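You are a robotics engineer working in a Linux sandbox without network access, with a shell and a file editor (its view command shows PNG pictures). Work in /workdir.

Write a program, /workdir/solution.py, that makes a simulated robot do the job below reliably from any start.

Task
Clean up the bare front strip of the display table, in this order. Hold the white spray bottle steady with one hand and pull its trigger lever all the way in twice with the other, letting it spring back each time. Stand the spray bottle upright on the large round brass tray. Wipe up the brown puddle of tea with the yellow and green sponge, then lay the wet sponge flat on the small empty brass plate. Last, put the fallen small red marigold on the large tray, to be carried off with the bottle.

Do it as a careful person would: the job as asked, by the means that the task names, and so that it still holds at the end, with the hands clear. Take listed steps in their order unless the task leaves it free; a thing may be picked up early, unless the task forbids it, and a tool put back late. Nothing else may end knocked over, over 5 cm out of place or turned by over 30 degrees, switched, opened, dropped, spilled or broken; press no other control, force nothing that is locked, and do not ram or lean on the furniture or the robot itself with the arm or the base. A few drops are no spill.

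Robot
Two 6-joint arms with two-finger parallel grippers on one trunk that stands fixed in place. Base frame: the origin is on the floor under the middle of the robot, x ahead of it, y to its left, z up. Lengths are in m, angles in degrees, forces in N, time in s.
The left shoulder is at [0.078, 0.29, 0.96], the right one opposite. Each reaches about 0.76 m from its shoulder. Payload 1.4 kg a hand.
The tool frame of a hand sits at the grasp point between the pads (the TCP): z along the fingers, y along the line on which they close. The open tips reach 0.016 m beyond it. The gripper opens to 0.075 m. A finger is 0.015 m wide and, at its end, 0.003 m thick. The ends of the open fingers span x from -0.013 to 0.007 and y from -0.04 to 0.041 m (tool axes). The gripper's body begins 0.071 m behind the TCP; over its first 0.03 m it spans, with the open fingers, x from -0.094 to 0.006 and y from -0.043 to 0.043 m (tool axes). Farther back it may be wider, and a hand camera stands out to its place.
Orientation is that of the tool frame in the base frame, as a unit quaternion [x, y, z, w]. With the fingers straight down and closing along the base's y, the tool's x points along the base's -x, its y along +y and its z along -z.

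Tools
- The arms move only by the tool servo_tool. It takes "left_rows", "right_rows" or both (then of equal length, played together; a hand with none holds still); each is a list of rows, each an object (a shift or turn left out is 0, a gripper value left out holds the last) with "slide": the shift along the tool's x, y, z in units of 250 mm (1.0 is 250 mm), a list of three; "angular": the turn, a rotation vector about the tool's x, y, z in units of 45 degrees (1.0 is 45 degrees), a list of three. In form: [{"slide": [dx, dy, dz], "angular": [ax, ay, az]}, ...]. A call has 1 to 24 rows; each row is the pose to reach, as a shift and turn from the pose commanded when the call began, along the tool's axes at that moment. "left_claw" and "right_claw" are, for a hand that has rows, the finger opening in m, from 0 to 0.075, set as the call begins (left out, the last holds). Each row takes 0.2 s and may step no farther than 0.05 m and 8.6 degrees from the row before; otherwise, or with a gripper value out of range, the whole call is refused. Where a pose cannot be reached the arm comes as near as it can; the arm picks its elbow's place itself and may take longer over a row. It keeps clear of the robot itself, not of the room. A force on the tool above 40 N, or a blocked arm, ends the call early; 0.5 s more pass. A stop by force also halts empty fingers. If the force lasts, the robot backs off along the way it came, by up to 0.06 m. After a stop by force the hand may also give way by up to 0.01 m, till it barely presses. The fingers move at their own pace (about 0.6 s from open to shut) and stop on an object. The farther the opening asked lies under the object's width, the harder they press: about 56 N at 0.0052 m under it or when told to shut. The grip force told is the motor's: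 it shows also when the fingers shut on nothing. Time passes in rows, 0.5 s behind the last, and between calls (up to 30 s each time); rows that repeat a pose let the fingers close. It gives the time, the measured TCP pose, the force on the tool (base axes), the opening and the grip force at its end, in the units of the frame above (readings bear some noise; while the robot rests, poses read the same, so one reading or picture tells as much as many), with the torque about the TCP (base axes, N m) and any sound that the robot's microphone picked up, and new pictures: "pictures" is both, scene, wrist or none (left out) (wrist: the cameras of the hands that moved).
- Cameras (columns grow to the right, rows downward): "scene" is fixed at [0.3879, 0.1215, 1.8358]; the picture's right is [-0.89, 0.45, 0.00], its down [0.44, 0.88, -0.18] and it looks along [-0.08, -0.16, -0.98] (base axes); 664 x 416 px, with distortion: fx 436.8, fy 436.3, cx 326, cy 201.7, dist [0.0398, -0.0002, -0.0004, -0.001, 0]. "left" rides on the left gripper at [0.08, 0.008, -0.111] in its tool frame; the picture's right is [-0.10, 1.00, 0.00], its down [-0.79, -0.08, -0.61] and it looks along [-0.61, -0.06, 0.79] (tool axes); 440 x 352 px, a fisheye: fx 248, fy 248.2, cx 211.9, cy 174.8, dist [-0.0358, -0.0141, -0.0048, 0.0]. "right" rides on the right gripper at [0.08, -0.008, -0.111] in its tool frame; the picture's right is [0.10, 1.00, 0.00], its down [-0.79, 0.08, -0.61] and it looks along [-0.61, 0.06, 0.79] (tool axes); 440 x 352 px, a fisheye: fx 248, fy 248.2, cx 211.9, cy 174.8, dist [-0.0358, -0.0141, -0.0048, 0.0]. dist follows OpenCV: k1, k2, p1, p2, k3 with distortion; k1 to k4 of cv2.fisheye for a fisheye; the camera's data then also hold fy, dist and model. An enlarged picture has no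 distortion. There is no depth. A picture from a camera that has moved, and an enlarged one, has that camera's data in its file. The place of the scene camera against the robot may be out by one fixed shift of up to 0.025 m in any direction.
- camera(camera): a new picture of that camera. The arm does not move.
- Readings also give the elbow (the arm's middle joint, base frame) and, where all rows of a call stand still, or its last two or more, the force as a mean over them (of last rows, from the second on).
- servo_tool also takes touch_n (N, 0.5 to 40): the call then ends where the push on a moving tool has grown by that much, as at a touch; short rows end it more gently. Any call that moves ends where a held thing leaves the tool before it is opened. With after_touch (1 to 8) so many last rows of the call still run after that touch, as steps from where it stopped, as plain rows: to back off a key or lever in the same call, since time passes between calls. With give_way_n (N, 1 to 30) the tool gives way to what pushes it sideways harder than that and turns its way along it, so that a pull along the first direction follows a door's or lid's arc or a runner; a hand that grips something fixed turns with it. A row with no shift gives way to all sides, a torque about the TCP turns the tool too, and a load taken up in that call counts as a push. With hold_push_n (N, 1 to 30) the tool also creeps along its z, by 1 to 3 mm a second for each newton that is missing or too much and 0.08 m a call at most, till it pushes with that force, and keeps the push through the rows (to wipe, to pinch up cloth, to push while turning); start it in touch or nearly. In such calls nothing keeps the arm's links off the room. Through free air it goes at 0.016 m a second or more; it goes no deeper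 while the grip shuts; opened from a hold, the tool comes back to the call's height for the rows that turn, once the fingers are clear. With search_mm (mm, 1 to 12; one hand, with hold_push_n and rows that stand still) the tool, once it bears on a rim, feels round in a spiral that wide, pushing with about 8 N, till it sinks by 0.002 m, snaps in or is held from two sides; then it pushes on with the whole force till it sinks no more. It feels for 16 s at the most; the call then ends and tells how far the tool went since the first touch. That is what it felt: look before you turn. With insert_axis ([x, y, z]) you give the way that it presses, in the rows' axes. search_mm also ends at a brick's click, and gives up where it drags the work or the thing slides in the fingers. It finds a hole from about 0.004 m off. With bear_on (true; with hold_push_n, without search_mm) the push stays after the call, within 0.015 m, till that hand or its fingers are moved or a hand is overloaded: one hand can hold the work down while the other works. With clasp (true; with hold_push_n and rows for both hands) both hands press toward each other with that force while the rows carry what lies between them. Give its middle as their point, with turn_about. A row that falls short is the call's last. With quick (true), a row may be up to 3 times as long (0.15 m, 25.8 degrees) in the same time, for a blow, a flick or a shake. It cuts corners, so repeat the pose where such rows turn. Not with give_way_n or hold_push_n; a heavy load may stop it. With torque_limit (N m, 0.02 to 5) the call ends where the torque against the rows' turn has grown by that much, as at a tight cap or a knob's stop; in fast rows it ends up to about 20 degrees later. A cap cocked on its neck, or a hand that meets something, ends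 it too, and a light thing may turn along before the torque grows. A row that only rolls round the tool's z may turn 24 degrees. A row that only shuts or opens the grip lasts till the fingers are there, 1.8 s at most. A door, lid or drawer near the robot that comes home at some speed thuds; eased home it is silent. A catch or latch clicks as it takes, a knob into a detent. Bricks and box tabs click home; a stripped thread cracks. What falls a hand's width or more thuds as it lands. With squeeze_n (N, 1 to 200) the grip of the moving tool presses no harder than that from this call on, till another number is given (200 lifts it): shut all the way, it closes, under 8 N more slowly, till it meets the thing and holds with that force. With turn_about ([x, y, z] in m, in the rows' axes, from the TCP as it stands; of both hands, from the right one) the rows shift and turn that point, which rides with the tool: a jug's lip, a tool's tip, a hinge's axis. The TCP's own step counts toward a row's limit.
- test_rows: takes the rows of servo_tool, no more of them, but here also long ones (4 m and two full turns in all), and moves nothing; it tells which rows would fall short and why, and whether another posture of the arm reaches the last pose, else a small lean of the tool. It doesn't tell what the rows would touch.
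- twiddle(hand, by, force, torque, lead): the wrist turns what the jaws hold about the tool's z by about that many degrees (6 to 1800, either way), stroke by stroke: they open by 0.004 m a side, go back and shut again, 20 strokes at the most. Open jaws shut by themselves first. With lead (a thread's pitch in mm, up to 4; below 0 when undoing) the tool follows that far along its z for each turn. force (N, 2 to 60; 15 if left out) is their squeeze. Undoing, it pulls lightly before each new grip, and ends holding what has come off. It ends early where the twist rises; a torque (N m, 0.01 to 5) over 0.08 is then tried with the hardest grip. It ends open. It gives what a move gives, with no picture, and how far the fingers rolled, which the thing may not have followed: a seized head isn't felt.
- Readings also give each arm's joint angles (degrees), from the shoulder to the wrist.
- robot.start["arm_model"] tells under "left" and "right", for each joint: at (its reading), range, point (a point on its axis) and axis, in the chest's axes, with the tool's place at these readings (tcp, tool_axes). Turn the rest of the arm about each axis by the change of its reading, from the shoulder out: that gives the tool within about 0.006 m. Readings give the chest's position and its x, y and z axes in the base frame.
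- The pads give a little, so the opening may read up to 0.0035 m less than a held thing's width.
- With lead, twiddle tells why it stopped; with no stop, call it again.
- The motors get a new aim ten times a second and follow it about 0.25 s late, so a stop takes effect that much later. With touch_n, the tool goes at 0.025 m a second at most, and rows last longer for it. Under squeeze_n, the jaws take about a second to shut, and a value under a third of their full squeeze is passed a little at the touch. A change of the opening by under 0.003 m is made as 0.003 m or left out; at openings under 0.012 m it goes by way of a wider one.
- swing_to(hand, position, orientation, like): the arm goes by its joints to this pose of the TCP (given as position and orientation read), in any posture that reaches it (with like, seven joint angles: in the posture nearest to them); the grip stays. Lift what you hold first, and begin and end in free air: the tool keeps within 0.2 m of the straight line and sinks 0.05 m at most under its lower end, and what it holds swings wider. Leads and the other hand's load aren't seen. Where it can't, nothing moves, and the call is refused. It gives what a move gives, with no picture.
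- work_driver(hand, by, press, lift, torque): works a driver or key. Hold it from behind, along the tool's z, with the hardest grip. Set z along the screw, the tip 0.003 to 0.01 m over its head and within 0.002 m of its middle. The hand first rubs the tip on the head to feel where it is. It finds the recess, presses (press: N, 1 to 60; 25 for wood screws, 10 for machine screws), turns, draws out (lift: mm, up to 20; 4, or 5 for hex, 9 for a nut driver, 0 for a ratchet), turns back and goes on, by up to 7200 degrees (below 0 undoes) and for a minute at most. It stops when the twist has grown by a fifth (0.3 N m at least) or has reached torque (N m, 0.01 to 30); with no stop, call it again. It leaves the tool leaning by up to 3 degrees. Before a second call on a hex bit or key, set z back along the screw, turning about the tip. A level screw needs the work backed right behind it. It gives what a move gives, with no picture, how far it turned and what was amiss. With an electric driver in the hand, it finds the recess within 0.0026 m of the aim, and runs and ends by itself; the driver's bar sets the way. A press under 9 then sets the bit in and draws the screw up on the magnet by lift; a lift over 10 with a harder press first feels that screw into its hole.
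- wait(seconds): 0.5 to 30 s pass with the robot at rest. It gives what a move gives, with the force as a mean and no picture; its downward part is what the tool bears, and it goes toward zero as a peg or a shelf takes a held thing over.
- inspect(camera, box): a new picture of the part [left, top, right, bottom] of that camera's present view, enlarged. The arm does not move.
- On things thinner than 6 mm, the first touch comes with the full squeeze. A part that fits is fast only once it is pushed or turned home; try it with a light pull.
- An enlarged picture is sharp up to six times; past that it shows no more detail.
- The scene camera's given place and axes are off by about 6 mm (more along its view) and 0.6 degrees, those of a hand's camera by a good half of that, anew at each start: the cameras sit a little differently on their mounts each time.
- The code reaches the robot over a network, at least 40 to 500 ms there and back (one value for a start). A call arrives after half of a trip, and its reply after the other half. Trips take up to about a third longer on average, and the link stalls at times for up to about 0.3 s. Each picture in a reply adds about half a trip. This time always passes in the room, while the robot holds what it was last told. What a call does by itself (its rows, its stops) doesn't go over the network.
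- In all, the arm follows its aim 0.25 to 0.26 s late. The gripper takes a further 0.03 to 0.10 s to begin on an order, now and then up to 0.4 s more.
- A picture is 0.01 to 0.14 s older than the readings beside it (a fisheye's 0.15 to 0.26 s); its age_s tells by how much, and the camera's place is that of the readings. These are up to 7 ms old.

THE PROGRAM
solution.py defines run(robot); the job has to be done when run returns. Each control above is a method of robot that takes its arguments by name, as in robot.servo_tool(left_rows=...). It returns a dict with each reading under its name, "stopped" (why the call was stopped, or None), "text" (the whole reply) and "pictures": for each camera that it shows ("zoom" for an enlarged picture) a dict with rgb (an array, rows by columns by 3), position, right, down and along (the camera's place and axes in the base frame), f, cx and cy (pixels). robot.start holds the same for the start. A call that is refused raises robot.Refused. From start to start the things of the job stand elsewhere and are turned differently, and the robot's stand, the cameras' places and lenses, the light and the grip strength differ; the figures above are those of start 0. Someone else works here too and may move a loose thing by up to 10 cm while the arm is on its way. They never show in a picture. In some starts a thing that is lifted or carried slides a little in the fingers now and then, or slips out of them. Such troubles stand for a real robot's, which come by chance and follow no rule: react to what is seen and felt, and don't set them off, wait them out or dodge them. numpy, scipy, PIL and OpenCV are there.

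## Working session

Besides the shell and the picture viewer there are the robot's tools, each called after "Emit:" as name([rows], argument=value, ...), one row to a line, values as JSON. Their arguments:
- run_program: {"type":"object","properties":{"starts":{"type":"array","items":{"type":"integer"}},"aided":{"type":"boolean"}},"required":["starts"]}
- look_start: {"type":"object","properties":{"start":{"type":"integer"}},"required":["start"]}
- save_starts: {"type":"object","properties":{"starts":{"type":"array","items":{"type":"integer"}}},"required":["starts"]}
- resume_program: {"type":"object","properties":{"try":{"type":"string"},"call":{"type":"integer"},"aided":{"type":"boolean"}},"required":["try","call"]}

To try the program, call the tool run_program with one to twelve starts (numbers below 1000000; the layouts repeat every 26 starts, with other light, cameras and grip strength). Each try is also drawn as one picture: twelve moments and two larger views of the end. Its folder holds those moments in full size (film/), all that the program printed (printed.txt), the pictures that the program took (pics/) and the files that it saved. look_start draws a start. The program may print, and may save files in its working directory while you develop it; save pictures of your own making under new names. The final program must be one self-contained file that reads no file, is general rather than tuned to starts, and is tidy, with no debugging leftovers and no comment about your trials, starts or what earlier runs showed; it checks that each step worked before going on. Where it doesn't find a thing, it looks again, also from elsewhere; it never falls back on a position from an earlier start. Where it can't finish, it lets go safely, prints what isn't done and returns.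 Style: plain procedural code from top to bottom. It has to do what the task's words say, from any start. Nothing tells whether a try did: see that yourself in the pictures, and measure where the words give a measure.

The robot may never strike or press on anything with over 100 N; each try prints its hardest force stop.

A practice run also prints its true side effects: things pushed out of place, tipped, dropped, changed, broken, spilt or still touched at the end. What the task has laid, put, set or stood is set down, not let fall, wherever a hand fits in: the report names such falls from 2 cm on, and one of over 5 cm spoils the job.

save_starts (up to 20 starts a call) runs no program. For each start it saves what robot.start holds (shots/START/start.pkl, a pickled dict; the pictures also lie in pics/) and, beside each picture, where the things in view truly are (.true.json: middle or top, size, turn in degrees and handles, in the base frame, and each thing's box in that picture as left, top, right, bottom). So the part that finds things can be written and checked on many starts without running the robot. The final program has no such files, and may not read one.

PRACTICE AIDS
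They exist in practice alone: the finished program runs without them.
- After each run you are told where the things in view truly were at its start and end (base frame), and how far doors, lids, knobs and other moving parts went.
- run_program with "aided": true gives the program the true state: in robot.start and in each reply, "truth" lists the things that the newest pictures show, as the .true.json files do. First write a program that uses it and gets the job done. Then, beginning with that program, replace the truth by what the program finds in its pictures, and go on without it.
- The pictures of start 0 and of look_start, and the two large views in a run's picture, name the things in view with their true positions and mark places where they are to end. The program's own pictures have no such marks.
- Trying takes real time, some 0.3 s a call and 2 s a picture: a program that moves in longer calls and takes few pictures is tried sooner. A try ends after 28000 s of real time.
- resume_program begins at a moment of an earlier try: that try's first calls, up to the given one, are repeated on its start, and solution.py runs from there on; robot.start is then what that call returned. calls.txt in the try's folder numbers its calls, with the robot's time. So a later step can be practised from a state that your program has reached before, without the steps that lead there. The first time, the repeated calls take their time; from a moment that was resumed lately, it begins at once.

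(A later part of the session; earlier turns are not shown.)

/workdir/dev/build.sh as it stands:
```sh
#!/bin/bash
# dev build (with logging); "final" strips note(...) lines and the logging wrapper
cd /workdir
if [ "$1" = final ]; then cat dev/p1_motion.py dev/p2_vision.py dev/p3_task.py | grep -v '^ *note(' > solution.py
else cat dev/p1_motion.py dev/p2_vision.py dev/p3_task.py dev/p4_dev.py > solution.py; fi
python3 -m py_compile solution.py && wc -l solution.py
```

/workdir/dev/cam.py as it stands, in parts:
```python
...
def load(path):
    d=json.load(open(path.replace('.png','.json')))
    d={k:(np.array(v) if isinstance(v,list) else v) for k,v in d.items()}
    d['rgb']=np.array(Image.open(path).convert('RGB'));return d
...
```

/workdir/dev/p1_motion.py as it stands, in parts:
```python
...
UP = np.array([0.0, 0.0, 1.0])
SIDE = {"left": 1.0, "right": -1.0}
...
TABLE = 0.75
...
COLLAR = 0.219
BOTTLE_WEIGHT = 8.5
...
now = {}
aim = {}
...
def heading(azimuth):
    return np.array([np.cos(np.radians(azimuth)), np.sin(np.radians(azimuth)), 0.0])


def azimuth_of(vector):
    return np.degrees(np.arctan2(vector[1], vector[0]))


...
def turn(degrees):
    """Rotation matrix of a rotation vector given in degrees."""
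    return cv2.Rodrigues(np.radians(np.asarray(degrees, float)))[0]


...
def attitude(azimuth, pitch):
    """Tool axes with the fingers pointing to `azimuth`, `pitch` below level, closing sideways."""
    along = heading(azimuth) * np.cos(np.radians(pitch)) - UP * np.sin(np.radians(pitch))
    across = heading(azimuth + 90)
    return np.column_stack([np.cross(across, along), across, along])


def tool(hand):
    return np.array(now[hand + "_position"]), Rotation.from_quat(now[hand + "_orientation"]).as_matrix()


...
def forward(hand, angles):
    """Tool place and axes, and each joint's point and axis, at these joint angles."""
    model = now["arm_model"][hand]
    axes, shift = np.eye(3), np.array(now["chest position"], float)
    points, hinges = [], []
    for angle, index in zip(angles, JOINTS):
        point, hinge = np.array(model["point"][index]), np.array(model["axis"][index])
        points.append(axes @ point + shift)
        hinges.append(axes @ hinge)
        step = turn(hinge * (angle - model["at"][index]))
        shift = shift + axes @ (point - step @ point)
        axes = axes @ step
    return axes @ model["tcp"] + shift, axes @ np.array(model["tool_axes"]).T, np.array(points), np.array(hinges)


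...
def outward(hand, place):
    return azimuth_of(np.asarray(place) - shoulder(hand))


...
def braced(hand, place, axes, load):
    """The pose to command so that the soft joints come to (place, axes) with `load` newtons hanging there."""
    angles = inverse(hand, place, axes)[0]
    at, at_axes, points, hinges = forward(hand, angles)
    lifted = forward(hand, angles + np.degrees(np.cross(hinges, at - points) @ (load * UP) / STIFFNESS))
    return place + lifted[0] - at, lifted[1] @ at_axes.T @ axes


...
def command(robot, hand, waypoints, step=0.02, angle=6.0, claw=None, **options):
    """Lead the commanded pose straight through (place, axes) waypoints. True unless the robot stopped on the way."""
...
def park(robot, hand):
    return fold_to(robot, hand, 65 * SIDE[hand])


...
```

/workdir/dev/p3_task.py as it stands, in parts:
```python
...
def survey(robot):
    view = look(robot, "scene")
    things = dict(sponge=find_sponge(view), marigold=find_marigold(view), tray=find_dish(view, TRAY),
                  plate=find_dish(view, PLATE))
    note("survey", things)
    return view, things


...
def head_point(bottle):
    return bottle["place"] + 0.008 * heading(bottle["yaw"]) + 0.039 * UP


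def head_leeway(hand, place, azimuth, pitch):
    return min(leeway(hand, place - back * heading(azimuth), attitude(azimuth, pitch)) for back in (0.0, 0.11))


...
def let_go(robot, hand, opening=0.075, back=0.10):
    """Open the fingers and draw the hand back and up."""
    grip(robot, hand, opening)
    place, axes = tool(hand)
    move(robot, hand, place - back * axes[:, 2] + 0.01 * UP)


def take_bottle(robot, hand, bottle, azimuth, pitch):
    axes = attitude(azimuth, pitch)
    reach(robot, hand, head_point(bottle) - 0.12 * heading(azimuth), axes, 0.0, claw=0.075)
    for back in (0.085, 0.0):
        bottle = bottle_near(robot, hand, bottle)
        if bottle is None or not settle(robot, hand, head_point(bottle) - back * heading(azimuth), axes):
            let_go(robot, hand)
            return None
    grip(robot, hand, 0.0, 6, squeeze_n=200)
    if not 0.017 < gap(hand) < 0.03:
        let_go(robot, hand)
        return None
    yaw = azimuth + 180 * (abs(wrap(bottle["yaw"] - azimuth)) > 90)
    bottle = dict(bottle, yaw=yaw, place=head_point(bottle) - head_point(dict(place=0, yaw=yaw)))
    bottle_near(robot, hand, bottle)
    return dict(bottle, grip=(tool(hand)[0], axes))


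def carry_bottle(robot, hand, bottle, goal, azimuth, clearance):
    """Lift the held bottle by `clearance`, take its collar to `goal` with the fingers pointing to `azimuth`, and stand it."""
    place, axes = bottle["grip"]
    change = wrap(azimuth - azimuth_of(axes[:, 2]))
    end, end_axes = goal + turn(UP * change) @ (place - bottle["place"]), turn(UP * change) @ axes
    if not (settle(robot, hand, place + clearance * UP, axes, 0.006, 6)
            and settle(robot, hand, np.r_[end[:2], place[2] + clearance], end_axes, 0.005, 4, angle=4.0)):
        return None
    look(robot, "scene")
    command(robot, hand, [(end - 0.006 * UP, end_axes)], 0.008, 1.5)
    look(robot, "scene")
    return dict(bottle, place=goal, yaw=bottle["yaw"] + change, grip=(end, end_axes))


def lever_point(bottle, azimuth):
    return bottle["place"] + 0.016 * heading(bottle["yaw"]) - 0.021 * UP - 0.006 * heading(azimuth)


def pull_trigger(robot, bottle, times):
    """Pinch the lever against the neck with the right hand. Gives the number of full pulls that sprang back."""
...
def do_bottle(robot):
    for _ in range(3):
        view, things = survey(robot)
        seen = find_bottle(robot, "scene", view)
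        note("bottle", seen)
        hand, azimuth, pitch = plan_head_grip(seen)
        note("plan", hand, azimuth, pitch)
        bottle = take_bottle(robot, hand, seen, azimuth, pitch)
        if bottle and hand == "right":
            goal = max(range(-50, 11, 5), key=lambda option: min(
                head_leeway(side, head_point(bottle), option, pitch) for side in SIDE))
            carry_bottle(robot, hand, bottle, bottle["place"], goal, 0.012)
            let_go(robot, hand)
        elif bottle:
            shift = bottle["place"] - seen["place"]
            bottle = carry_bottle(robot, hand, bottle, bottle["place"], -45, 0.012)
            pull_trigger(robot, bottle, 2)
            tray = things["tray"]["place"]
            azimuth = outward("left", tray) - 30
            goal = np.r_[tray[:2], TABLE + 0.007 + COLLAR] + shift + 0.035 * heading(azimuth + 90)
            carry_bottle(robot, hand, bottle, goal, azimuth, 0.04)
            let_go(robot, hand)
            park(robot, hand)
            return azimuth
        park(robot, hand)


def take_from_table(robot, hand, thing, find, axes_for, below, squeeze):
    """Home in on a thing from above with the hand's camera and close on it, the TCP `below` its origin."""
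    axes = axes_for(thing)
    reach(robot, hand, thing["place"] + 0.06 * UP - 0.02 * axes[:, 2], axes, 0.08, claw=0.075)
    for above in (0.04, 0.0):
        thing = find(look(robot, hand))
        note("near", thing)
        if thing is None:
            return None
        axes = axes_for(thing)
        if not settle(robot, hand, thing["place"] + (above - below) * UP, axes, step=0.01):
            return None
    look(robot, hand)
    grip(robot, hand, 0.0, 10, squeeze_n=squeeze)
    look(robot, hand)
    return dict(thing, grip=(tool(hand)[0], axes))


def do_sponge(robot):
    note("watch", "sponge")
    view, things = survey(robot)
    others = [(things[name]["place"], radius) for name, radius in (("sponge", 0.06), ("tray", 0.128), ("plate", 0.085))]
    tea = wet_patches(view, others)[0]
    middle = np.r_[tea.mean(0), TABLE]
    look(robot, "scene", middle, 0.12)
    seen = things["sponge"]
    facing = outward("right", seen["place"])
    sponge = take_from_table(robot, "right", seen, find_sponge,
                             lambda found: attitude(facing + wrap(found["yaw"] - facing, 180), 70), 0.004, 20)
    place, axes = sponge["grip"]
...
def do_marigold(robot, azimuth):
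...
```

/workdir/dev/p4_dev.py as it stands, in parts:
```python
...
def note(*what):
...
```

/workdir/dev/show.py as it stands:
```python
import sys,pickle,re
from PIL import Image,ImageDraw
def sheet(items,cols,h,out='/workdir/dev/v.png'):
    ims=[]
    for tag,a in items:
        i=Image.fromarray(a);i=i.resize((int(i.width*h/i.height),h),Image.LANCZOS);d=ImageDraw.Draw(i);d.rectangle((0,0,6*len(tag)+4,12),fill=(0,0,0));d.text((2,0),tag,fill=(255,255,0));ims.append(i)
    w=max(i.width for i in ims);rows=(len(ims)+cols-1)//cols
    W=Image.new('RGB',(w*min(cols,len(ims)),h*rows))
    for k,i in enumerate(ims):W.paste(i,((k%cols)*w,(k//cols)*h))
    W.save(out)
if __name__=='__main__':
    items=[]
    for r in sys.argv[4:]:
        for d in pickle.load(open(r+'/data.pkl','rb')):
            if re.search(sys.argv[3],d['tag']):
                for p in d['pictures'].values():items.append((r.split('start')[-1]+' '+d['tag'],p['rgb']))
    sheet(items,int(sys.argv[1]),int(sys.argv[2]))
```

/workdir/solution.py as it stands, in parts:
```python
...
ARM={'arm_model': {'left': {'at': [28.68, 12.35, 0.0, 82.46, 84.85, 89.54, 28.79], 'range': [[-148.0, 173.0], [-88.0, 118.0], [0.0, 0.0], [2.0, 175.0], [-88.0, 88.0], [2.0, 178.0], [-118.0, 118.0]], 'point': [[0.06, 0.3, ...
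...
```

```bash
cd /workdir; python3 - <<'EOF'
p='/workdir/dev/p3_task.py';s=open(p).read()
a=s.index('def carry_bottle');b=s.index('def lever_point')
s=s[:a]+'''def head_pose(place, azimuth, bottle):
    """The pose of the hand on the held bottle when its collar is at `place` and the fingers point to `azimuth`."""
    return place + turn(UP * azimuth) @ bottle["hold"], attitude(azimuth, bottle["pitch"])


def lead_bottle(robot, hand, bottle, stations, step=0.02, angle=5.0):
    """Take the held bottle through (collar place, azimuth, share of its weight borne) stations."""
    waypoints = []
    for start, end in zip(stations, stations[1:]):
        count = int(1 + max(np.linalg.norm(end[0] - start[0]) / 0.04, abs(end[1] - start[1]) / 10))
        for part in np.arange(1, count + 1) / count:
            place, azimuth, share = (first + (last - first) * part for first, last in zip(start, end))
            waypoints.append(braced(hand, *head_pose(place, azimuth, bottle), share * BOTTLE_WEIGHT))
    return command(robot, hand, waypoints, step, angle)


def spin_bottle(robot, hand, bottle, azimuth):
    place, start = bottle["place"], bottle["azimuth"]
    lead_bottle(robot, hand, bottle, [(place, start, 0), (place, start, 0.4), (place, azimuth, 0.4), (place, azimuth, 0)])
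    note("peek")
    return dict(bottle, azimuth=azimuth, yaw=bottle["yaw"] + azimuth - start)


def carry_bottle(robot, hand, bottle, goal, azimuth):
    place, start = bottle["place"], bottle["azimuth"]
    ok = lead_bottle(robot, hand, bottle, [(place, start, 0), (place + 0.04 * UP, start, 1)], 0.02, 3)
    note("peek")
    ok = ok and lead_bottle(robot, hand, bottle, [(place + 0.04 * UP, start, 1), (goal + 0.033 * UP, azimuth, 1)])
    note("peek")
    if ok:
        lead_bottle(robot, hand, bottle, [(goal + 0.033 * UP, azimuth, 1), (goal, azimuth, 0.8)], 0.008, 2)
        note("peek")
        lead_bottle(robot, hand, bottle, [(goal, azimuth, 0.8), (goal, azimuth, 0)], 0.012, 2)
        note("peek")


'''+s[b:]
s=s.replace('''    return dict(bottle, grip=(tool(hand)[0], axes))


def head_pose''','''    place = tool(hand)[0] - head_point(dict(place=0, yaw=yaw))
    return dict(bottle, place=place, azimuth=azimuth, pitch=pitch, hold=head_point(dict(place=0, yaw=yaw - azimuth)))


def head_pose''')
a=s.index('        if bottle and hand == "right":');b=s.index('def take_from_table')
s=s[:a]+'''        if bottle and hand == "right":
            goal = max(range(-50, 11, 5), key=lambda option: min(
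                head_leeway(side, head_point(bottle), option, 15) for side in SIDE))
            spin_bottle(robot, hand, bottle, goal)
            let_go(robot, hand)
        elif bottle:
            shift = bottle["place"] - seen["place"]
            bottle = spin_bottle(robot, hand, bottle, outward(hand, bottle["place"]))
            pull_trigger(robot, bottle, 2)
            tray = things["tray"]["place"]
            azimuth = outward("left", tray) - 30
            goal = np.r_[tray[:2], TABLE + 0.007 + COLLAR] + shift + 0.035 * heading(azimuth + 90)
            note("goal", goal, azimuth)
            carry_bottle(robot, hand, bottle, goal, azimuth)
            let_go(robot, hand)
            park(robot, hand)
            note("peek")
            return azimuth
        park(robot, hand)


'''+s[b:]
s=s.replace('''    do_sponge(robot)
    do_marigold(robot, azimuth)
    survey(robot)
''','')
open(p,'w').write(s)
EOF
dev/build.sh
```

```text
961 solution.py
```

Emit:
run_program(starts=[18,9], aided=true)

```text
start 18: the program ran to its end; ended at 76 s after 58 calls; force stops 0; side effects: sponge was laid on the spill, not wiped over it; picture: runs/013_start18/film.png
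truly, at the start (base frame, m): spray bottle middle [0.576, -0.085, 0.885], turned -22.0 degrees; spray bottle trigger middle [0.542, -0.072, 0.975], turned to -0.0 degrees (shut 0.0, open 20.0); large brass tray middle [0.49, 0.208, 0.76], turned 83.0 degrees; sponge middle [0.405, -0.168, 0.766]; empty brass plate middle [0.499, -0.36, 0.758], turned -151.0 degrees; red marigold middle [0.609, 0.0, 0.762], turned -111.0 degrees
truly, at the end (base frame, m): spray bottle middle [0.541, -0.053, 0.885], turned -35.0 degrees; spray bottle trigger middle [0.511, -0.031, 0.975], turned to -0.0 degrees (shut 0.0, open 20.0); large brass tray middle [0.49, 0.208, 0.76], turned 83.0 degrees; sponge middle [0.405, -0.168, 0.766]; empty brass plate middle [0.499, -0.36, 0.758], turned -151.0 degrees; red marigold middle [0.609, 0.0, 0.762], turned -111.0 degrees
truly, parts that move: spray bottle trigger turns from 0 (shut) to 20 (open) degrees: -0 at the start, -0 to 20 on the way, -0 at the end; canopy tassel turns from -60 (shut) to 60 (open) degrees: 0 at the start, 0 to 0 on the way, 0 at the end; canopy tassel turns from -60 (shut) to 60 (open) degrees: 0 at the start, 0 to 0 on the way, 0 at the end; rose-frocked doll rider turns from -70 (shut) to 70 (open) degrees: -0 at the start, -0 to -0 on the way, -0 at the end; blue-frocked doll rider turns from -70 (shut) to 70 (open) degrees: -0 at the start, -0 to -0 on the way, -0 at the end; umbrella ride canopy turns from 0 (shut) to 360 (open) degrees: -0 at the start, -0 to -0 on the way, -0 at the end; canopy tassel turns from -60 (shut) to 60 (open) degrees: 0 at the start, 0 to 0 on the way, 0 at the end; floral-frocked doll rider turns from -70 (shut) to 70 (open) degrees: -0 at the start, -0 to -0 on the way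, -0 at the end

start 9: the program ran to its end; ended at 105 s after 85 calls; force stops 0; side effects: sponge was laid on the spill, not wiped over it; picture: runs/013_start9/film.png
truly, at the start (base frame, m): spray bottle middle [0.625, -0.103, 0.885], turned 27.0 degrees; spray bottle trigger middle [0.592, -0.12, 0.975], turned to -0.0 degrees (shut 0.0, open 20.0); large brass tray middle [0.507, 0.299, 0.76], turned 114.0 degrees; sponge middle [0.47, -0.1, 0.766]; empty brass plate middle [0.584, -0.272, 0.758], turned 13.0 degrees; red marigold middle [0.628, 0.009, 0.762], turned 48.0 degrees
truly, at the end (base frame, m): spray bottle middle [0.603, -0.078, 0.885], turned -35.0 degrees; spray bottle trigger middle [0.573, -0.057, 0.975], turned to -0.0 degrees (shut 0.0, open 20.0); large brass tray middle [0.507, 0.299, 0.76], turned 114.0 degrees; sponge middle [0.47, -0.1, 0.766]; empty brass plate middle [0.584, -0.272, 0.758], turned 13.0 degrees; red marigold middle [0.628, 0.009, 0.762], turned 48.0 degrees
truly, parts that move: spray bottle trigger turns from 0 (shut) to 20 (open) degrees: -0 at the start, -0 to 20 on the way, -0 at the end; swing switch turns from 0 (shut) to 24 (open) degrees: -0 at the start, -0 to -0 on the way, -0 at the end; umbrella switch turns from 0 (shut) to 24 (open) degrees: -0 at the start, -0 to -0 on the way, -0 at the end; canopy tassel turns from -60 (shut) to 60 (open) degrees: 0 at the start, 0 to 0 on the way, 0 at the end; canopy tassel turns from -60 (shut) to 60 (open) degrees: 0 at the start, 0 to 0 on the way, 0 at the end; rose-frocked doll rider turns from -70 (shut) to 70 (open) degrees: -0 at the start, -0 to -0 on the way, -0 at the end; blue-frocked doll rider turns from -70 (shut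) to 70 (open) degrees: -0 at the start, -0 to -0 on the way, -0 at the end; canopy tassel turns from -60 (shut) to 60 (open) degrees: 0 at the start, 0 to 0 on the way, 0 at the end
```

```bash
cd /workdir; cat runs/013_start18/log.txt | cut -c1-250 | grep -v survey; echo; cat runs/013_start9/log.txt | cut -c1-250 | grep -v "survey\|settle<"
```

```text
1 fold_to<park l n21 at [0.1493 0.4873 1.0694] err [ 0.6 -3.  -0.6] sag [ 1 -3 -1] az 64.9 p 60.1 r 0.1 F [2.2, -2.0, -1.7] gap 0.075 0.0
2 fold_to<park r n17 at [ 0.1504 -0.4931  1.0724] err [ 1.7 -2.8  2.4] sag [ 2 -3  2] az -64.8 p 59.5 r -0.3 F [1.6, -0.3, 4.6] gap 0.075 0.0
3 look<run camera scene T:spray [0.576, -0.085, 0.885] y-22.0 t0 z0.75 trig -0.0
5 look<find_bottle camera scene T:spray [0.576, -0.085, 0.885] y-22.0 t0 z0.75 trig -0.0
   # bottle {place=[ 0.5807 -0.1006  0.969 ] yaw=159.1 pulled=0.000115 match=(0.8363 0.8131) rot=[-0.  0. -0.]}
   # plan left -20.92 25
7 fold_to<reach l n24 at [ 0.4342 -0.0372  1.0229] err [-5.   2.8  3.1] sag [-5  3  3] az -24.5 p 28.7 r 1.8 F [-2.0, 0.6, 1.2] gap 0.075 0.0
8 fold_to<reach l n2 at [ 0.4562 -0.0513  1.009 ] err [ 0.2  1.  -2.1] sag [-5  4  1] az -21.5 p 25.2 r 0.4 F [-3.2, 3.3, -1.6] gap 0.075 0.1
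9 look<bottle_near camera left T:spray [0.576, -0.085, 0.885] y-22.0 t0 z0.75 trig -0.0
   # bottle_near left {place=[ 0.5934 -0.0822  0.9552] yaw=157 pulled=0.006714 match=(0.8692 0.6683) rot=[5.7 9.1 1.4]}
11 settle<take_bottle l n4 at [ 0.5073 -0.048   0.9939] err [ 0.7  1.1 -0.3] sag [-4  4  1] az -20.2 p 25.1 r -0.2 F [-4.6, 3.2, -1.5] gap 0.075 0.0
12 look<bottle_near camera left T:spray [0.576, -0.085, 0.885] y-22.0 t0 z0.75 trig -0.0
   # bottle_near left {place=[ 0.5892 -0.0825  0.9575] yaw=157.1 pulled=0.007543 match=(0.9273 0.546) rot=[4.8 5.7 1.1]}
14 settle<take_bottle l n6 at [ 0.5834 -0.082   1.0037] err [ 1.4 -2.9  7.6] sag [-3  2  8] az -20.9 p 24.0 r -0.6 F [-8.9, 7.4, -2.6] gap 0.075 0.0
15 settle<take_bottle l n1 at [ 0.5842 -0.08    1.0017] err [ 2.3 -0.5  5.2] sag [ 0  1 13] az -21.0 p 24.3 r -0.0 F [-6.3, 4.8, -1.2] gap 0.075 0.0
16 settle<take_bottle l n1 at [ 0.5817 -0.0798  0.9981] err [-0.2 -0.3  1.6] sag [ 0  1 15] az -21.1 p 25.0 r 0.2 F [3.6, -4.5, 2.4] gap 0.075 0.2
17 grip<take_bottle l n6 at [ 0.5822 -0.0786  0.9966] err [ 0.5  1.2 -1.5] sag [ 0  2 13] az -21.4 p 25.2 r 0.8 F [-1.9, 1.3, 1.2] gap 0.0239 54.8
18 look<bottle_near camera left T:spray [0.576, -0.084, 0.885] y-22.0 t0 z0.75 trig -0.0
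   # bottle_near left {place=[ 0.5874 -0.0805  0.9611] yaw=157 pulled=0.005456 match=(0.8714 0.5809) rot=[3.4 5.4 0.8]}
20 lead_bottle<spin_bottle l n10 at [ 0.5836 -0.0749  0.9966] err [  0.6  -0.1 -13.2] sag [0 2 0] az -35.5 p 25.1 r 0.7 F [2.6, -1.0, 0.7] gap 0.0239 55.0
21 note<spin_bottle camera scene T:spray [0.577, -0.079, 0.885] y-36.0 t0 z0.75 trig -0.0
22 fold_to<reach r n24 at [ 0.5111 -0.1631  0.9429] err [1.3 3.8 6.3] sag [1 4 6] az 54.5 p -0.4 r -0.2 F [-1.4, 0.4, 2.3] gap 0.075 0.0
23 look<bottle_near camera right T:spray [0.577, -0.079, 0.885] y-36.0 t0 z0.75 trig -0.0
   # bottle_near right {place=[ 0.5767 -0.0727  0.9827] yaw=146.5 pulled=0.006836 match=(0.8927 0.5641) rot=[ 4.1 -1.   1.6]}
25 settle<pull_trigger r n4 at [ 0.5208 -0.1181  0.9507] err [ -4.7  -0.1 -11.3] sag [-3  4 -5] az 55.1 p 0.4 r 0.9 F [-0.5, 0.0, -3.2] gap 0.075 0.1
26 settle<pull_trigger r n1 at [ 0.525  -0.1186  0.9585] err [-0.5 -0.7 -3.2] sag [-4  3 -8] az 55.0 p 0.2 r 0.4 F [1.6, 0.8, -5.2] gap 0.075 0.1
27 settle<pull_trigger r n1 at [ 0.5262 -0.1183  0.9617] err [ 0.8 -0.4 -0. ] sag [-3  2 -8] az 54.5 p 0.3 r -0.0 F [0.0, 0.0, -0.8] gap 0.075 0.0
28 look<bottle_near camera right T:spray [0.577, -0.079, 0.885] y-36.0 t0 z0.75 trig -0.0
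   # bottle_near right {place=[ 0.5766 -0.0735  0.9822] yaw=147 pulled=0.003274 match=(0.8982 0.4632) rot=[ 4.1 -1.   1.6]}
30 settle<pull_trigger r n2 at [ 0.5395 -0.0986  0.9738] err [-0.1 -0.3 12.8] sag [-3  2  5] az 55.2 p -1.1 r -1.2 F [-7.6, -2.7, 2.3] gap 0.075 0.0
31 settle<pull_trigger r n1 at [ 0.5396 -0.098   0.9608] err [-0.   0.2 -0.4] sag [-3  2  4] az 55.0 p 0.0 r -0.1 F [-2.5, -0.2, 1.9] gap 0.075 0.2
32 look<bottle_near camera right T:spray [0.577, -0.079, 0.885] y-36.0 t0 z0.75 trig -0.0
   # bottle_near right {place=[ 0.5765 -0.0746  0.9813] yaw=147.3 pulled=-0.003083 match=(0.8917 0.3926) rot=[ 3.8 -0.8  1.6]}
34 settle<pull_trigger r n3 at [ 0.5589 -0.0744  0.959 ] err [-0.5 -3.7 -1.6] sag [-3 -1  3] az 54.3 p 0.1 r 0.1 F [-8.2, -3.0, 1.8] gap 0.075 0.0
35 settle<pull_trigger r n1 at [ 0.5604 -0.0725  0.9591] err [ 0.9 -1.7 -1.2] sag [-2 -3  2] az 54.4 p 0.2 r 0.3 F [-5.5, -2.6, 0.6] gap 0.075 0.0
36 settle<pull_trigger r n1 at [ 0.5606 -0.0716  0.9592] err [ 1.  -0.8 -1.1] sag [-1 -4  1] az 54.6 p 0.2 r 0.2 F [-5.1, -4.0, 1.1] gap 0.075 0.0
37 settle<pull_trigger r n1 at [ 0.5608 -0.0712  0.9593] err [ 1.2 -0.4 -1. ] sag [ 0 -4  0] az 54.4 p 0.3 r 0.2 F [-3.5, -2.9, 0.7] gap 0.075 0.1
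38 look<pull_trigger camera right T:spray [0.58, -0.076, 0.885] y-34.0 t1 z0.75 trig -0.0
   # left [ 0.5857 -0.072   0.9971]
40 grip<pull_trigger r n8 at [ 0.5646 -0.0733  0.959 ] err [ 3.8 -2.1 -0.3] sag [ 4 -6 -1] az 53.8 p 0.4 r -0.5 F [-1.4, -3.5, 1.2] gap 0.052 54.9 | heard: click
41 look<pull_trigger camera right T:spray [0.58, -0.076, 0.885] y-34.0 t1 z0.75 trig 20.0
43 grip<pull_trigger r n5 at [ 0.5584 -0.0654  0.9589] err [-6.2  7.9 -0.1] sag [-3  2 -1] az 55.8 p 0.3 r -0.0 F [-2.7, -1.0, 1.5] gap 0.0747 0.0
44 look<pull_trigger camera right T:spray [0.582, -0.073, 0.885] y-34.0 t1 z0.75 trig -0.0
   # left [ 0.5873 -0.0696  0.9969]
46 grip<pull_trigger r n8 at [ 0.5654 -0.0723  0.9582] err [ 7.  -6.9 -0.7] sag [ 4 -5 -1] az 53.6 p 0.3 r -0.9 F [-1.9, -2.1, 1.6] gap 0.0517 55.1 | heard: click
47 look<pull_trigger camera right T:spray [0.58, -0.074, 0.885] y-35.0 t1 z0.75 trig 20.0
49 grip<pull_trigger r n5 at [ 0.5597 -0.0646  0.9573] err [-5.7  7.7 -0.9] sag [-1  3 -2] az 55.5 p 0.5 r -0.6 F [-1.2, -0.6, -0.4] gap 0.0747 0.1
50 pull_trigger<do_bottle r n5 at [ 0.5047 -0.1454  0.9555] err [ 3.   0.7 -2.6] sag [ 1  4 -4] az 55.7 p 0.4 r -0.4 F [5.0, 1.7, -1.6] gap 0.0747 0.0
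51 fold_to<park r n21 at [ 0.1482 -0.4923  1.072 ] err [-0.5 -2.   2. ] sag [-1 -2  2] az -64.7 p 59.7 r 0.3 F [2.7, -1.4, 0.7] gap 0.0747 0.1
   # goal [0.5222 0.241  0.9646] -43.57
52 lead_bottle<carry_bottle l n8 at [ 0.5742 -0.0654  1.0012] err [ -23.    14.6 -136.6] sag [ -21   20 -136] az -35.6 p 31.7 r 0.4 F [0.4, 0.3, -1.8] gap 0.0237 55.2 STOP stopped in row 8 (left hand): the arm was blocked; the commanded pose is now t
53 note<carry_bottle camera scene T:spray [0.556, -0.061, 0.889] y-35.0 t7 z0.748 trig -0.0
54 note<carry_bottle camera scene T:spray [0.556, -0.061, 0.889] y-35.0 t7 z0.748 trig -0.0
55 grip<let_go l n5 at [ 0.5835 -0.0722  1.0169] err [ 9.3 -6.8 15.7] sag [ 9 -7 16] az -35.8 p 27.3 r 0.4 F [-0.4, 1.1, -2.0] gap 0.0745 0.1 | stops so far: 1
56 let_go<do_bottle l n6 at [ 0.5129 -0.0206  1.0756] err [ 4.8 -2.7  9.8] sag [11 -7 19] az -35.6 p 24.9 r 0.3 F [4.5, -3.6, 1.5] gap 0.0745 0.0 | stops so far: 1
57 fold_to<park l n23 at [0.1443 0.4904 1.0729] err [-4.4  0.1  2.9] sag [-4  0  3] az 64.8 p 60.7 r 0.2 F [0.5, -0.8, -0.4] gap 0.0745 0.1 | stops so far: 1
58 note<do_bottle camera scene T:spray [0.541, -0.053, 0.885] y-35.0 t0 z0.75 trig -0.0

1 fold_to<park l n18 at [0.1487 0.4894 1.0704] err [-0.  -0.9  0.4] sag [ 0 -1  0] az 65.3 p 60.2 r 0.1 F [1.3, -2.5, -3.8] gap 0.075 0.2
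2 fold_to<park r n11 at [ 0.1477 -0.4902  1.0702] err [-1.   0.1  0.2] sag [-1  0  0] az -64.8 p 59.7 r -0.1 F [1.3, 0.4, 1.5] gap 0.075 0.0
3 look<run camera scene T:spray [0.625, -0.103, 0.885] y27.0 t0 z0.75 trig -0.0
5 look<find_bottle camera scene T:spray [0.625, -0.103, 0.885] y27.0 t0 z0.75 trig -0.0
   # bottle {place=[ 0.6256 -0.1035  0.969 ] yaw=206.7 pulled=0.0004598 match=(0.8274 0.951) rot=[-0. -0.  0.]}
   # plan right 26.74 25
7 fold_to<reach r n19 at [ 0.5144 -0.1645  1.0169] err [ 3.1 -3.4  8.9] sag [ 3 -3  9] az 26.1 p 24.4 r 0.2 F [0.5, 0.0, 0.6] gap 0.075 0.2
8 look<bottle_near camera right T:spray [0.625, -0.103, 0.885] y27.0 t0 z0.75 trig -0.0
   # bottle_near right {place=[ 0.6402 -0.0938  0.9693] yaw=208.8 pulled=0.005778 match=(0.8722 0.7146) rot=[-7.4  5.7 -1.6]}
13 look<bottle_near camera right T:spray [0.625, -0.103, 0.885] y27.0 t0 z0.75 trig -0.0
   # bottle_near right {place=[ 0.6353 -0.0958  0.9711] yaw=209.4 pulled=0.009884 match=(0.8803 0.7281) rot=[-6.1  3.7 -1.4]}
17 grip<take_bottle r n6 at [ 0.6303 -0.1025  1.0103] err [ 1.8 -3.1  0.7] sag [ 3 -6  6] az 26.1 p 25.3 r -1.1 F [-3.6, -1.9, -0.5] gap 0.0239 53.2
18 look<bottle_near camera right T:spray [0.626, -0.105, 0.885] y25.0 t1 z0.75 trig -0.0
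   # bottle_near right {place=[ 0.6336 -0.1006  0.9721] yaw=208.3 pulled=0.01093 match=(0.8741 0.8249) rot=[-3.9  2.7 -0.9]}
20 lead_bottle<spin_bottle r n19 at [ 0.6292 -0.1007  1.011 ] err [-4.3 -0.9 -5.5] sag [-2 -6  1] az -33.8 p 25.6 r -0.9 F [-2.3, -1.8, -2.5] gap 0.0239 53.2 | right hand out of reach, approached as far as the arm can: row 18 (row 18: the arm is stre
21 note<spin_bottle camera scene T:spray [0.63, -0.102, 0.885] y-34.0 t0 z0.75 trig -0.0
22 grip<let_go r n5 at [ 0.6332 -0.1003  1.0304] err [ 4.   0.4 19.4] sag [ 2 -6 20] az -34.3 p 23.6 r 2.2 F [-1.7, -1.8, 1.4] gap 0.075 0.3
23 let_go<do_bottle r n6 at [ 0.5734 -0.0621  1.0666] err [ 19.4 -10.4 -11.3] sag [ 19 -18   6] az -34.6 p 23.0 r 3.5 F [-1.7, -1.5, 1.0] gap 0.075 0.1 | right hand out of reach, approached as far as the arm can: row 5 (row 5: the arm can't take that
24 fold_to<park r n24 at [ 0.1808 -0.4691  1.0719] err [-0.5  2.3  1.9] sag [-1  2  2] az -54.6 p 59.6 r -0.5 F [1.7, -0.5, 0.4] gap 0.075 0.0
25 fold_to<park r n2 at [ 0.1483 -0.488   1.0725] err [0.  0.  0.3] sag [0 2 3] az -64.9 p 59.4 r -0.3 F [2.2, 0.7, 3.0] gap 0.075 0.1
27 look<find_bottle camera scene T:spray [0.63, -0.101, 0.885] y-34.0 t0 z0.75 trig -0.0
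   # bottle {place=[ 0.6311 -0.1056  0.969 ] yaw=145 pulled=0.0008488 match=(0.6858 0.9854) rot=[-0. -0.  0.]}
   # plan left -34.96 15
29 fold_to<reach l n24 at [ 0.4999 -0.018   1.0154] err [-5.4 -0.6 -3. ] sag [-5 -1 -3] az -35.2 p 20.6 r -0.3 F [-4.5, 3.3, 0.2] gap 0.075 0.1
30 fold_to<reach l n2 at [ 0.5209 -0.0326  1.0063] err [0.3 0.2 1.6] sag [-5  0 -2] az -35.2 p 15.4 r -0.3 F [-1.0, 0.3, 0.3] gap 0.075 0.0
31 look<bottle_near camera left T:spray [0.63, -0.101, 0.885] y-34.0 t0 z0.75 trig -0.0
   # bottle_near left {place=[ 0.6392 -0.1028  0.9591] yaw=146.5 pulled=-0.001564 match=(0.9174 0.5809) rot=[ 0.3  6.6 -1. ]}
37 look<bottle_near camera left T:spray [0.63, -0.101, 0.885] y-34.0 t0 z0.75 trig -0.0
   # bottle_near left {place=[ 0.6379 -0.1018  0.9612] yaw=146.1 pulled=-0.003207 match=(0.9177 0.4943) rot=[ 0.3  6.1 -1. ]}
42 grip<take_bottle l n6 at [ 0.63   -0.0994  1.0007] err [-1.6 -2.7  0.7] sag [-6 -4  4] az -35.2 p 14.9 r -1.5 F [-2.7, 1.8, 0.1] gap 0.0239 52.6
43 look<bottle_near camera left T:spray [0.629, -0.104, 0.885] y-35.0 t1 z0.75 trig -0.0
   # bottle_near left {place=[ 0.6371 -0.1066  0.9655] yaw=144.5 pulled=-0.005541 match=(0.8331 0.3677) rot=[ 0.5  5.1 -0.8]}
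45 lead_bottle<spin_bottle l n7 at [ 0.6274 -0.1032  1.0009] err [ 3.4 -0.2 -4.3] sag [-3 -4  0] az -35.2 p 14.6 r -1.2 F [-2.2, 1.4, 1.1] gap 0.0239 52.8
46 note<spin_bottle camera scene T:spray [0.628, -0.105, 0.885] y-35.0 t2 z0.75 trig -0.0
47 fold_to<reach r n23 at [ 0.5585 -0.191   0.9475] err [ 2.5 -1.8  6.8] sag [ 2 -2  7] az 53.8 p -0.4 r -0.5 F [-1.8, -0.4, 2.6] gap 0.075 0.2
48 look<bottle_near camera right T:spray [0.628, -0.105, 0.885] y-35.0 t2 z0.75 trig -0.0
   # bottle_near right {place=[ 0.6367 -0.0922  0.9815] yaw=152.1 pulled=-0.02595 match=(0.8381 0.6004) rot=[ 0.8 -6.2 -3.2]}
54 look<bottle_near camera right T:spray [0.628, -0.105, 0.885] y-35.0 t2 z0.75 trig -0.0
   # bottle_near right {place=[ 0.6351 -0.096   0.9816] yaw=153.1 pulled=-0.04968 match=(0.8406 0.5705) rot=[ 0.  -6.  -3.4]}
58 look<bottle_near camera right T:spray [0.628, -0.105, 0.885] y-35.0 t2 z0.75 trig -0.0
   # bottle_near right {place=[ 0.6342 -0.0965  0.9813] yaw=154.2 pulled=-0.07634 match=(0.8141 0.4928) rot=[-0.8 -5.8 -3.8]}
64 look<pull_trigger camera right T:spray [0.63, -0.102, 0.885] y-34.0 t1 z0.75 trig -0.0
   # left [ 0.6298 -0.0997  1.0011]
66 grip<pull_trigger r n8 at [ 0.62   -0.0969  0.9576] err [ 2.7 -1.2 -0.5] sag [  2 -14  -6] az 53.2 p 0.2 r -0.9 F [-3.3, -3.2, 0.2] gap 0.0531 52.7 | heard: click
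67 look<pull_trigger camera right T:spray [0.63, -0.102, 0.885] y-34.0 t1 z0.75 trig 20.0
69 grip<pull_trigger r n5 at [ 0.617  -0.0937  0.9572] err [-3.   3.2 -0.4] sag [ -1 -11  -6] az 54.4 p 0.2 r -0.4 F [-4.3, -3.2, -1.0] gap 0.075 0.0
70 look<pull_trigger camera right T:spray [0.631, -0.101, 0.885] y-34.0 t1 z0.75 trig -0.0
   # left [ 0.6299 -0.099   1.0008]
72 grip<pull_trigger r n8 at [ 0.6207 -0.0952  0.9565] err [ 3.7 -1.5 -0.7] sag [  3 -12  -7] az 53.0 p 0.3 r -1.2 F [-4.5, -3.5, 0.3] gap 0.0529 52.5 | heard: click
73 look<pull_trigger camera right T:spray [0.63, -0.1, 0.885] y-35.0 t1 z0.75 trig 20.0
75 grip<pull_trigger r n5 at [ 0.6179 -0.0927  0.9557] err [-2.8  2.5 -0.8] sag [  0 -10  -7] az 53.9 p 0.5 r -0.4 F [-4.9, -3.2, -0.8] gap 0.075 0.0
76 pull_trigger<do_bottle r n5 at [ 0.5626 -0.1638  0.9596] err [3.8 9.5 1.7] sag [ 3  1 -4] az 54.4 p -0.3 r -0.5 F [5.0, 0.4, -1.7] gap 0.075 0.0
77 fold_to<park r n22 at [ 0.1464 -0.4923  1.0665] err [-2.3 -2.  -3.5] sag [-2 -2 -3] az -64.4 p 60.2 r 0.8 F [1.6, 1.7, -1.2] gap 0.075 0.1
   # goal [0.5273 0.3321 0.9687] -29.98
78 lead_bottle<carry_bottle l n8 at [ 0.6194 -0.0957  1.005 ] err [ -13.2    6.4 -153.2] sag [ -15    6 -153] az -35.4 p 21.2 r -0.9 F [-0.4, 1.1, -1.3] gap 0.0237 53.1 STOP stopped in row 8 (left hand): the arm was blocked; the commanded pose is now
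79 note<carry_bottle camera scene T:spray [0.609, -0.088, 0.889] y-36.0 t7 z0.748 trig -0.0
80 note<carry_bottle camera scene T:spray [0.609, -0.088, 0.889] y-36.0 t7 z0.748 trig -0.0
81 grip<let_go l n5 at [ 0.6278 -0.1013  1.0256] err [ 8.4 -5.6 20.6] sag [ 8 -6 21] az -35.4 p 16.2 r -1.0 F [1.1, -1.1, -1.1] gap 0.075 0.0 | stops so far: 1
82 let_go<do_bottle l n6 at [ 0.5491 -0.0453  1.0614] err [ 1.8 -1.6  6.5] sag [ 8 -6 19] az -35.4 p 15.0 r -0.9 F [8.8, -4.8, 1.8] gap 0.075 0.1 | stops so far: 1
83 fold_to<park l n24 at [0.1546 0.4864 1.0679] err [-2.4  0.1 -2.1] sag [-2  0 -2] az 62.7 p 60.0 r -0.8 F [1.8, 0.0, 1.4] gap 0.075 0.1 | stops so far: 1
84 fold_to<park l n1 at [0.1462 0.4902 1.0681] err [-0.2 -0.2  0.3] sag [-3  0 -2] az 65.2 p 60.1 r -0.8 F [1.5, -0.3, 0.1] gap 0.075 0.0 | stops so far: 1
85 note<do_bottle camera scene T:spray [0.603, -0.078, 0.885] y-35.0 t0 z0.75 trig -0.0
```

```bash
cd /workdir; grep -h "blocked" runs/013_start9/log.txt | cut -c150-; grep -h "out of reach" runs/013_start9/log.txt | cut -c150-; sed -n 76,80p runs/013_start9/calls.txt | cut -c1-300; cat > dev/e6.py <<'EOF'

import pickle
np.set_printoptions(precision=1, suppress=True, linewidth=220)
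LOG=open('log.txt','w')
def rep(tag,h='left'):
    p,R=tool(h)
    print(file=LOG,*[tag,'t',now['time_s'],'pos',p*1000,'sag',(p-aim[h][0])*1000,'az %.1f p %.1f r %.1f'%(azimuth_of(R[:,1])-90,-np.degrees(np.arcsin(R[2,2])),np.degrees(np.arcsin(R[2,1]))),'F',now.get(h+'_mean force'),now['stopped']],flush=True)
def run(robot):
    now.update(ARM)
    now.update(robot.start);h='left'
    p,R=tool(h);aim[h]=(p,R);rep('start')
    def tr():
        r=robot.camera(camera='scene');print('   ',[(t['centre'],t['tilt'],t['yaw'],t['foot_top_z']) for t in r['truth'] if t['name']=='spray bottle'],file=LOG,flush=True)
    def down():
        command(robot,h,[(p-0.003*UP,R)],0.01,1.5);rep('down');tr()
    up=braced(h,p+.04*UP,R,8.0)
    command(robot,h,[up]*16,0.02,3);rep('up');tr()
    if not now['stopped']: down()
EOF
cat > dev/mk.sh <<'EOF'
#!/bin/bash
# usage: dev/mk.sh START script  -> experiment solution.py for resume
cd /workdir; python3 - "$1" "$2" <<'PY'
import pickle,sys
S=pickle.load(open(f'shots/{sys.argv[1]}/start.pkl','rb'))
open('solution.py','w').write(open('dev/p1_motion.py').read()+open('dev/p2_vision.py').read()+'\nARM='+repr({'arm_model':S['arm_model']})+'\n'+open(sys.argv[2]).read())
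PY
python3 -m py_compile solution.py
EOF
chmod +x dev/mk.sh; dev/mk.sh 9 dev/e6.py
```

```text
.3] gap 0.0237 53.1 STOP stopped in row 8 (left hand): the arm was blocked; the commanded pose is now the measured one | stops so far: 1
239 53.2 | right hand out of reach, approached as far as the arm can: row 18 (row 18: the arm is stretched; short by 0.006 m and 2.0 degrees)
.1 | right hand out of reach, approached as far as the arm can: row 5 (row 5: the arm can't take that pose from this posture; short by 0.009 m and 0.0 degrees)
76 86.3 s servo_tool
77 91.4 s servo_tool
78 94.1 s servo_tool
79 94.2 s camera
80 94.3 s camera
```

Emit:
resume_program(try="013_start9", call=77, aided=true)

```text
start 9: the program ran to its end; ended at 97 s after 2 calls; force stops 0; side effects: mister is still touched; sponge was laid on the spill, not wiped over it; picture: runs/014_start9/film.png
truly, at the start (base frame, m): spray bottle middle [0.625, -0.103, 0.885], turned 27.0 degrees; spray bottle trigger middle [0.592, -0.12, 0.975], turned to -0.0 degrees (shut 0.0, open 20.0); large brass tray middle [0.507, 0.299, 0.76], turned 114.0 degrees; sponge middle [0.47, -0.1, 0.766]; empty brass plate middle [0.584, -0.272, 0.758], turned 13.0 degrees; red marigold middle [0.628, 0.009, 0.762], turned 48.0 degrees
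truly, at the end (base frame, m): spray bottle middle [0.608, -0.09, 0.889], turned -36.0 degrees; spray bottle trigger middle [0.584, -0.079, 0.983], turned to -0.0 degrees (shut 0.0, open 20.0); large brass tray middle [0.507, 0.299, 0.76], turned 114.0 degrees; sponge middle [0.47, -0.1, 0.766]; empty brass plate middle [0.584, -0.272, 0.758], turned 13.0 degrees; red marigold middle [0.628, 0.009, 0.762], turned 48.0 degrees; yellow sari doll middle [0.792, -0.043, 0.841], turned 90.0 degrees; small potted plant middle [0.773, -0.257, 0.825], turned -90.0 degrees; rose-frocked doll rider middle [0.956, -0.022, 0.868], turned to -0.0 degrees (shut -70.0, open 70.0); swing switch middle [0.774, -0.385, 0.802], turned to -0.0 degrees (shut 0.0, open 24.0); blue-frocked doll rider middle [0.956, 0.059, 0.868], turned to -0.0 degrees (shut -70.0, open 70.0); umbrella ride canopy middle [1.012, 0.019, 1.041], turned to -0.0 degrees (shut 0.0, open 360.0); umbrella switch middle [0.774, -0.432, 0.802], turned to -0.0 degrees (shut 0.0, open 24.0); floral-frocked doll rider middle [1.033, -0.047, 0.868], turned to -0.0 degrees (shut -70.0, open 70.0)
truly, parts that move: spray bottle trigger turns from 0 (shut) to 20 (open) degrees: -0 at the start, -0 to 20 on the way, -0 at the end; swing switch turns from 0 (shut) to 24 (open) degrees: -0 at the start, -0 to -0 on the way, -0 at the end; umbrella switch turns from 0 (shut) to 24 (open) degrees: -0 at the start, -0 to -0 on the way, -0 at the end; rose-frocked doll rider turns from -70 (shut) to 70 (open) degrees: -0 at the start, -0 to -0 on the way, -0 at the end; blue-frocked doll rider turns from -70 (shut) to 70 (open) degrees: -0 at the start, -0 to -0 on the way, -0 at the end; umbrella ride canopy turns from 0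 (shut) to 360 (open) degrees: -0 at the start, -0 to -0 on the way, -0 at the end; floral-frocked doll rider turns from -70 (shut) to 70 (open) degrees: -0 at the start, -0 to -0 on the way, -0 at the end; carousel switch turns from 0 (shut) to 24 (open) degrees: -0 at the start, -0 to -0 on the way, -0 at the end
```

```bash
cd /workdir; cat $(ls -d runs/* | tail -1)/log.txt
```

```text
start t 91.4 pos [ 627.8 -101.8 1001.3] sag [0. 0. 0.] az -35.4 p 14.8 r -1.0 F None None
up t 97.1 pos [ 617.7  -98.2 1004.9] sag [0. 0. 0.] az -35.6 p 21.0 r -0.9 F [-3.73, 3.23, -10.33] stopped in row 23 (left hand): the arm was blocked; the commanded pose is now the measured one
    [([0.608, -0.09, 0.889], 7, -36.0, [0.748, 1.031])]
```

```bash
cd /workdir; python3 - <<'EOF'
s=open('/workdir/dev/e6.py').read()
a=s.index("    up=braced")
s=s[:a]+'''    g=np.array([0.5273,0.3321,p[2]+.007]);az0=-35.4;az1=-30;W=7.5
    def pose(f,z,load): 
        return braced(h,p+(g-p)*f*[1,1,0]+z*UP,attitude(az0+(az1-az0)*f,15),load)
    def path(f0,f1,n): return [pose(f0+(f1-f0)*(1-np.cos(np.pi*k/n))/2,.04,W) for k in range(1,n+1)]
    lift=[pose(0,.04*k/6,W*1.1*k/6) for k in range(1,7)]+[pose(0,.04,W*1.1)]
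    command(robot,h,lift+path(0,1,17),0.05,8);rep('hover');tr()
    if now['stopped']: return
    for f0,f1 in ((1,.7),(.7,.5),(.5,.7),(.7,.35),(.35,.5),(.5,1)):
        command(robot,h,path(f0,f1,8),0.05,8);rep(f'{f1}');tr()
        if now['stopped']: return
    for z,l in ((.03,W),(.02,W),(.01,W),(0.0,W),(-.01,W),(0.007,W/2),(0.007,0)):
        command(robot,h,[pose(1,z,l)],0.01,2);rep(f'down {z} {l}');tr()
'''
open('/workdir/dev/e6.py','w').write(s)
EOF
dev/mk.sh 9 dev/e6.py
```

```text
(no output)
```

Emit:
resume_program(try="013_start9", call=77, aided=true)

```text
start 9: the program ran to its end; ended at 120 s after 28 calls; force stops 0; side effects: mister is still touched; sponge was laid on the spill, not wiped over it; picture: runs/015_start9/film.png
truly, at the start (base frame, m): spray bottle middle [0.625, -0.103, 0.885], turned 27.0 degrees; spray bottle trigger middle [0.592, -0.12, 0.975], turned to -0.0 degrees (shut 0.0, open 20.0); large brass tray middle [0.507, 0.299, 0.76], turned 114.0 degrees; sponge middle [0.47, -0.1, 0.766]; empty brass plate middle [0.584, -0.272, 0.758], turned 13.0 degrees; red marigold middle [0.628, 0.009, 0.762], turned 48.0 degrees
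truly, at the end (base frame, m): spray bottle middle [0.526, 0.337, 0.89], turned -30.0 degrees; spray bottle trigger middle [0.494, 0.35, 0.981], turned to -0.0 degrees (shut 0.0, open 20.0); large brass tray middle [0.507, 0.299, 0.76], turned 114.0 degrees; sponge middle [0.47, -0.1, 0.766]; empty brass plate middle [0.584, -0.272, 0.758], turned 13.0 degrees; red marigold middle [0.628, 0.009, 0.762], turned 48.0 degrees; clay dancer figurine middle [0.741, 0.337, 0.823], turned 2.0 degrees; yellow marigold middle [0.733, 0.536, 0.773], turned -90.0 degrees; orange marigold middle [0.778, 0.523, 0.773], turned -90.0 degrees; orange marigold middle [0.746, 0.581, 0.773], turned -90.0 degrees; steel plate middle [0.762, 0.552, 0.764], turned -90.0 degrees; yellow marigold middle [0.791, 0.568, 0.773], turned -90.0 degrees; clay farmer figurine middle [0.729, 0.663, 0.826], turned -70.0 degrees
truly, parts that move: spray bottle trigger turns from 0 (shut) to 20 (open) degrees: -0 at the start, -0 to -0 on the way, -0 at the end; rose-frocked doll rider turns from -70 (shut) to 70 (open) degrees: -0 at the start, -0 to -0 on the way, -0 at the end; swing switch turns from 0 (shut) to 24 (open) degrees: -0 at the start, -0 to -0 on the way, -0 at the end; blue-frocked doll rider turns from -70 (shut) to 70 (open) degrees: -0 at the start, -0 to -0 on the way, -0 at the end; umbrella ride canopy turns from 0 (shut) to 360 (open) degrees: -0 at the start, -0 to -0 on the way, -0 at the end; umbrella switch turns from 0 (shut) to 24 (open) degrees: -0 at the start, -0 to -0 on the way, -0 at the end; floral-frocked doll rider turns from -70 (shut) to 70 (open) degrees: -0 at the start, -0 to -0 on the way, -0 at the end
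```

```bash
cd /workdir; cat $(ls -d runs/* | tail -1)/log.txt
```

```text
start t 91.4 pos [ 627.8 -101.8 1001.3] sag [0. 0. 0.] az -35.4 p 14.8 r -1.0 F None None
hover t 96.8 pos [ 524.2  329.5 1034.3] sag [-13.9  -2.1 -65. ] az -29.7 p 16.6 r -0.7 F None None
    [([0.523, 0.334, 0.92], 3, -30.0, [0.782, 1.058])]
0.7 t 99.2 pos [ 548.3  201.3 1037.3] sag [-21.    2.3 -77.4] az -32.1 p 16.7 r 0.0 F None None
    [([0.547, 0.208, 0.923], 4, -32.0, [0.784, 1.062])]
0.5 t 101.6 pos [ 570.9  116.4 1038.5] sag [-17.6   5.7 -85.3] az -32.7 p 16.1 r 0.2 F None None
    [([0.57, 0.122, 0.923], 4, -33.0, [0.785, 1.061])]
0.7 t 103.9 pos [ 557.   198.9 1036.7] sag [-12.3  -0.1 -78. ] az -31.2 p 16.2 r -0.2 F None None
    [([0.556, 0.202, 0.922], 3, -31.0, [0.784, 1.06])]
0.35 t 106.3 pos [ 587.    50.  1041.6] sag [-15.2   4.9 -88.4] az -34.0 p 15.4 r 0.6 F None None
    [([0.588, 0.055, 0.926], 4, -34.0, [0.788, 1.063])]
0.5 t 108.6 pos [ 575.6  111.5 1032. ] sag [-12.9   0.8 -91.8] az -32.7 p 17.0 r -0.3 F None None
    [([0.573, 0.115, 0.916], 4, -33.0, [0.777, 1.055])]
1 t 111.0 pos [ 525.4  332.2 1033.9] sag [-12.7   0.6 -65.4] az -29.6 p 16.6 r -0.5 F None None
    [([0.524, 0.337, 0.919], 3, -29.0, [0.781, 1.057])]
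down 0.03 7.5 t 112.1 pos [ 525.7  331.5 1033. ] sag [-13.1  -0.3 -56.1] az -29.7 p 16.3 r -0.2 F None None
    [([0.525, 0.337, 0.919], 3, -30.0, [0.781, 1.057])]
down 0.02 7.5 t 113.2 pos [ 523.8  331.1 1025.7] sag [-15.7  -0.9 -53.1] az -29.6 p 16.1 r -0.1 F None None
    [([0.524, 0.337, 0.912], 3, -30.0, [0.774, 1.049])]
down 0.01 7.5 t 114.4 pos [ 523.2  331.1 1018.4] sag [-17.   -1.1 -50.2] az -29.7 p 15.8 r 0.1 F None None
    [([0.524, 0.336, 0.905], 3, -30.0, [0.767, 1.042])]
down 0.0 7.5 t 115.5 pos [ 523.2  331.3 1007.9] sag [-17.7  -1.1 -50.4] az -29.7 p 15.8 r 0.1 F None None
    [([0.524, 0.336, 0.894], 3, -30.0, [0.756, 1.032])]
down -0.01 7.5 t 116.6 pos [ 525.5  331.4 1003.6] sag [-16.   -1.3 -44.4] az -29.9 p 15.1 r 0.9 F None None
    [([0.528, 0.337, 0.89], 4, -30.0, [0.753, 1.027])]
down 0.007 3.75 t 118.2 pos [ 525.   332.  1003.5] sag [-10.   -0.5 -33. ] az -29.7 p 15.7 r 0.3 F None None
    [([0.527, 0.337, 0.89], 4, -30.0, [0.753, 1.028])]
down 0.007 0 t 119.5 pos [ 525.1  331.7 1002.5] sag [-2.2 -0.4 -5.8] az -29.7 p 16.1 r 0.0 F None None
    [([0.526, 0.337, 0.89], 4, -30.0, [0.753, 1.028])]
```

```bash
cd /workdir; python3 dev/show.py 4 400 'inspect right (pull_trigger|bottle_near)' runs/013_start18; python3 -c "
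import pickle
for d in pickle.load(open('runs/013_start18/data.pkl','rb')): print(d['tag'],d['room'])" | tail -3
```

```text
53 camera scene carry_bottle {'left': array([-0.00086255,  0.00332959, -0.00264317]), 'right': array([ 0.0026368 , -0.00117395, -0.00368627]), 'cloth': np.float64(0.654)}
54 camera scene carry_bottle {'left': array([-0.00086255,  0.00332959, -0.00264317]), 'right': array([ 0.0026368 , -0.00117395, -0.00368627]), 'cloth': np.float64(0.654)}
58 camera scene do_bottle {'left': array([-0.00086255,  0.00332959, -0.00264317]), 'right': array([ 0.0026368 , -0.00117395, -0.00368627]), 'cloth': np.float64(0.654)}
```

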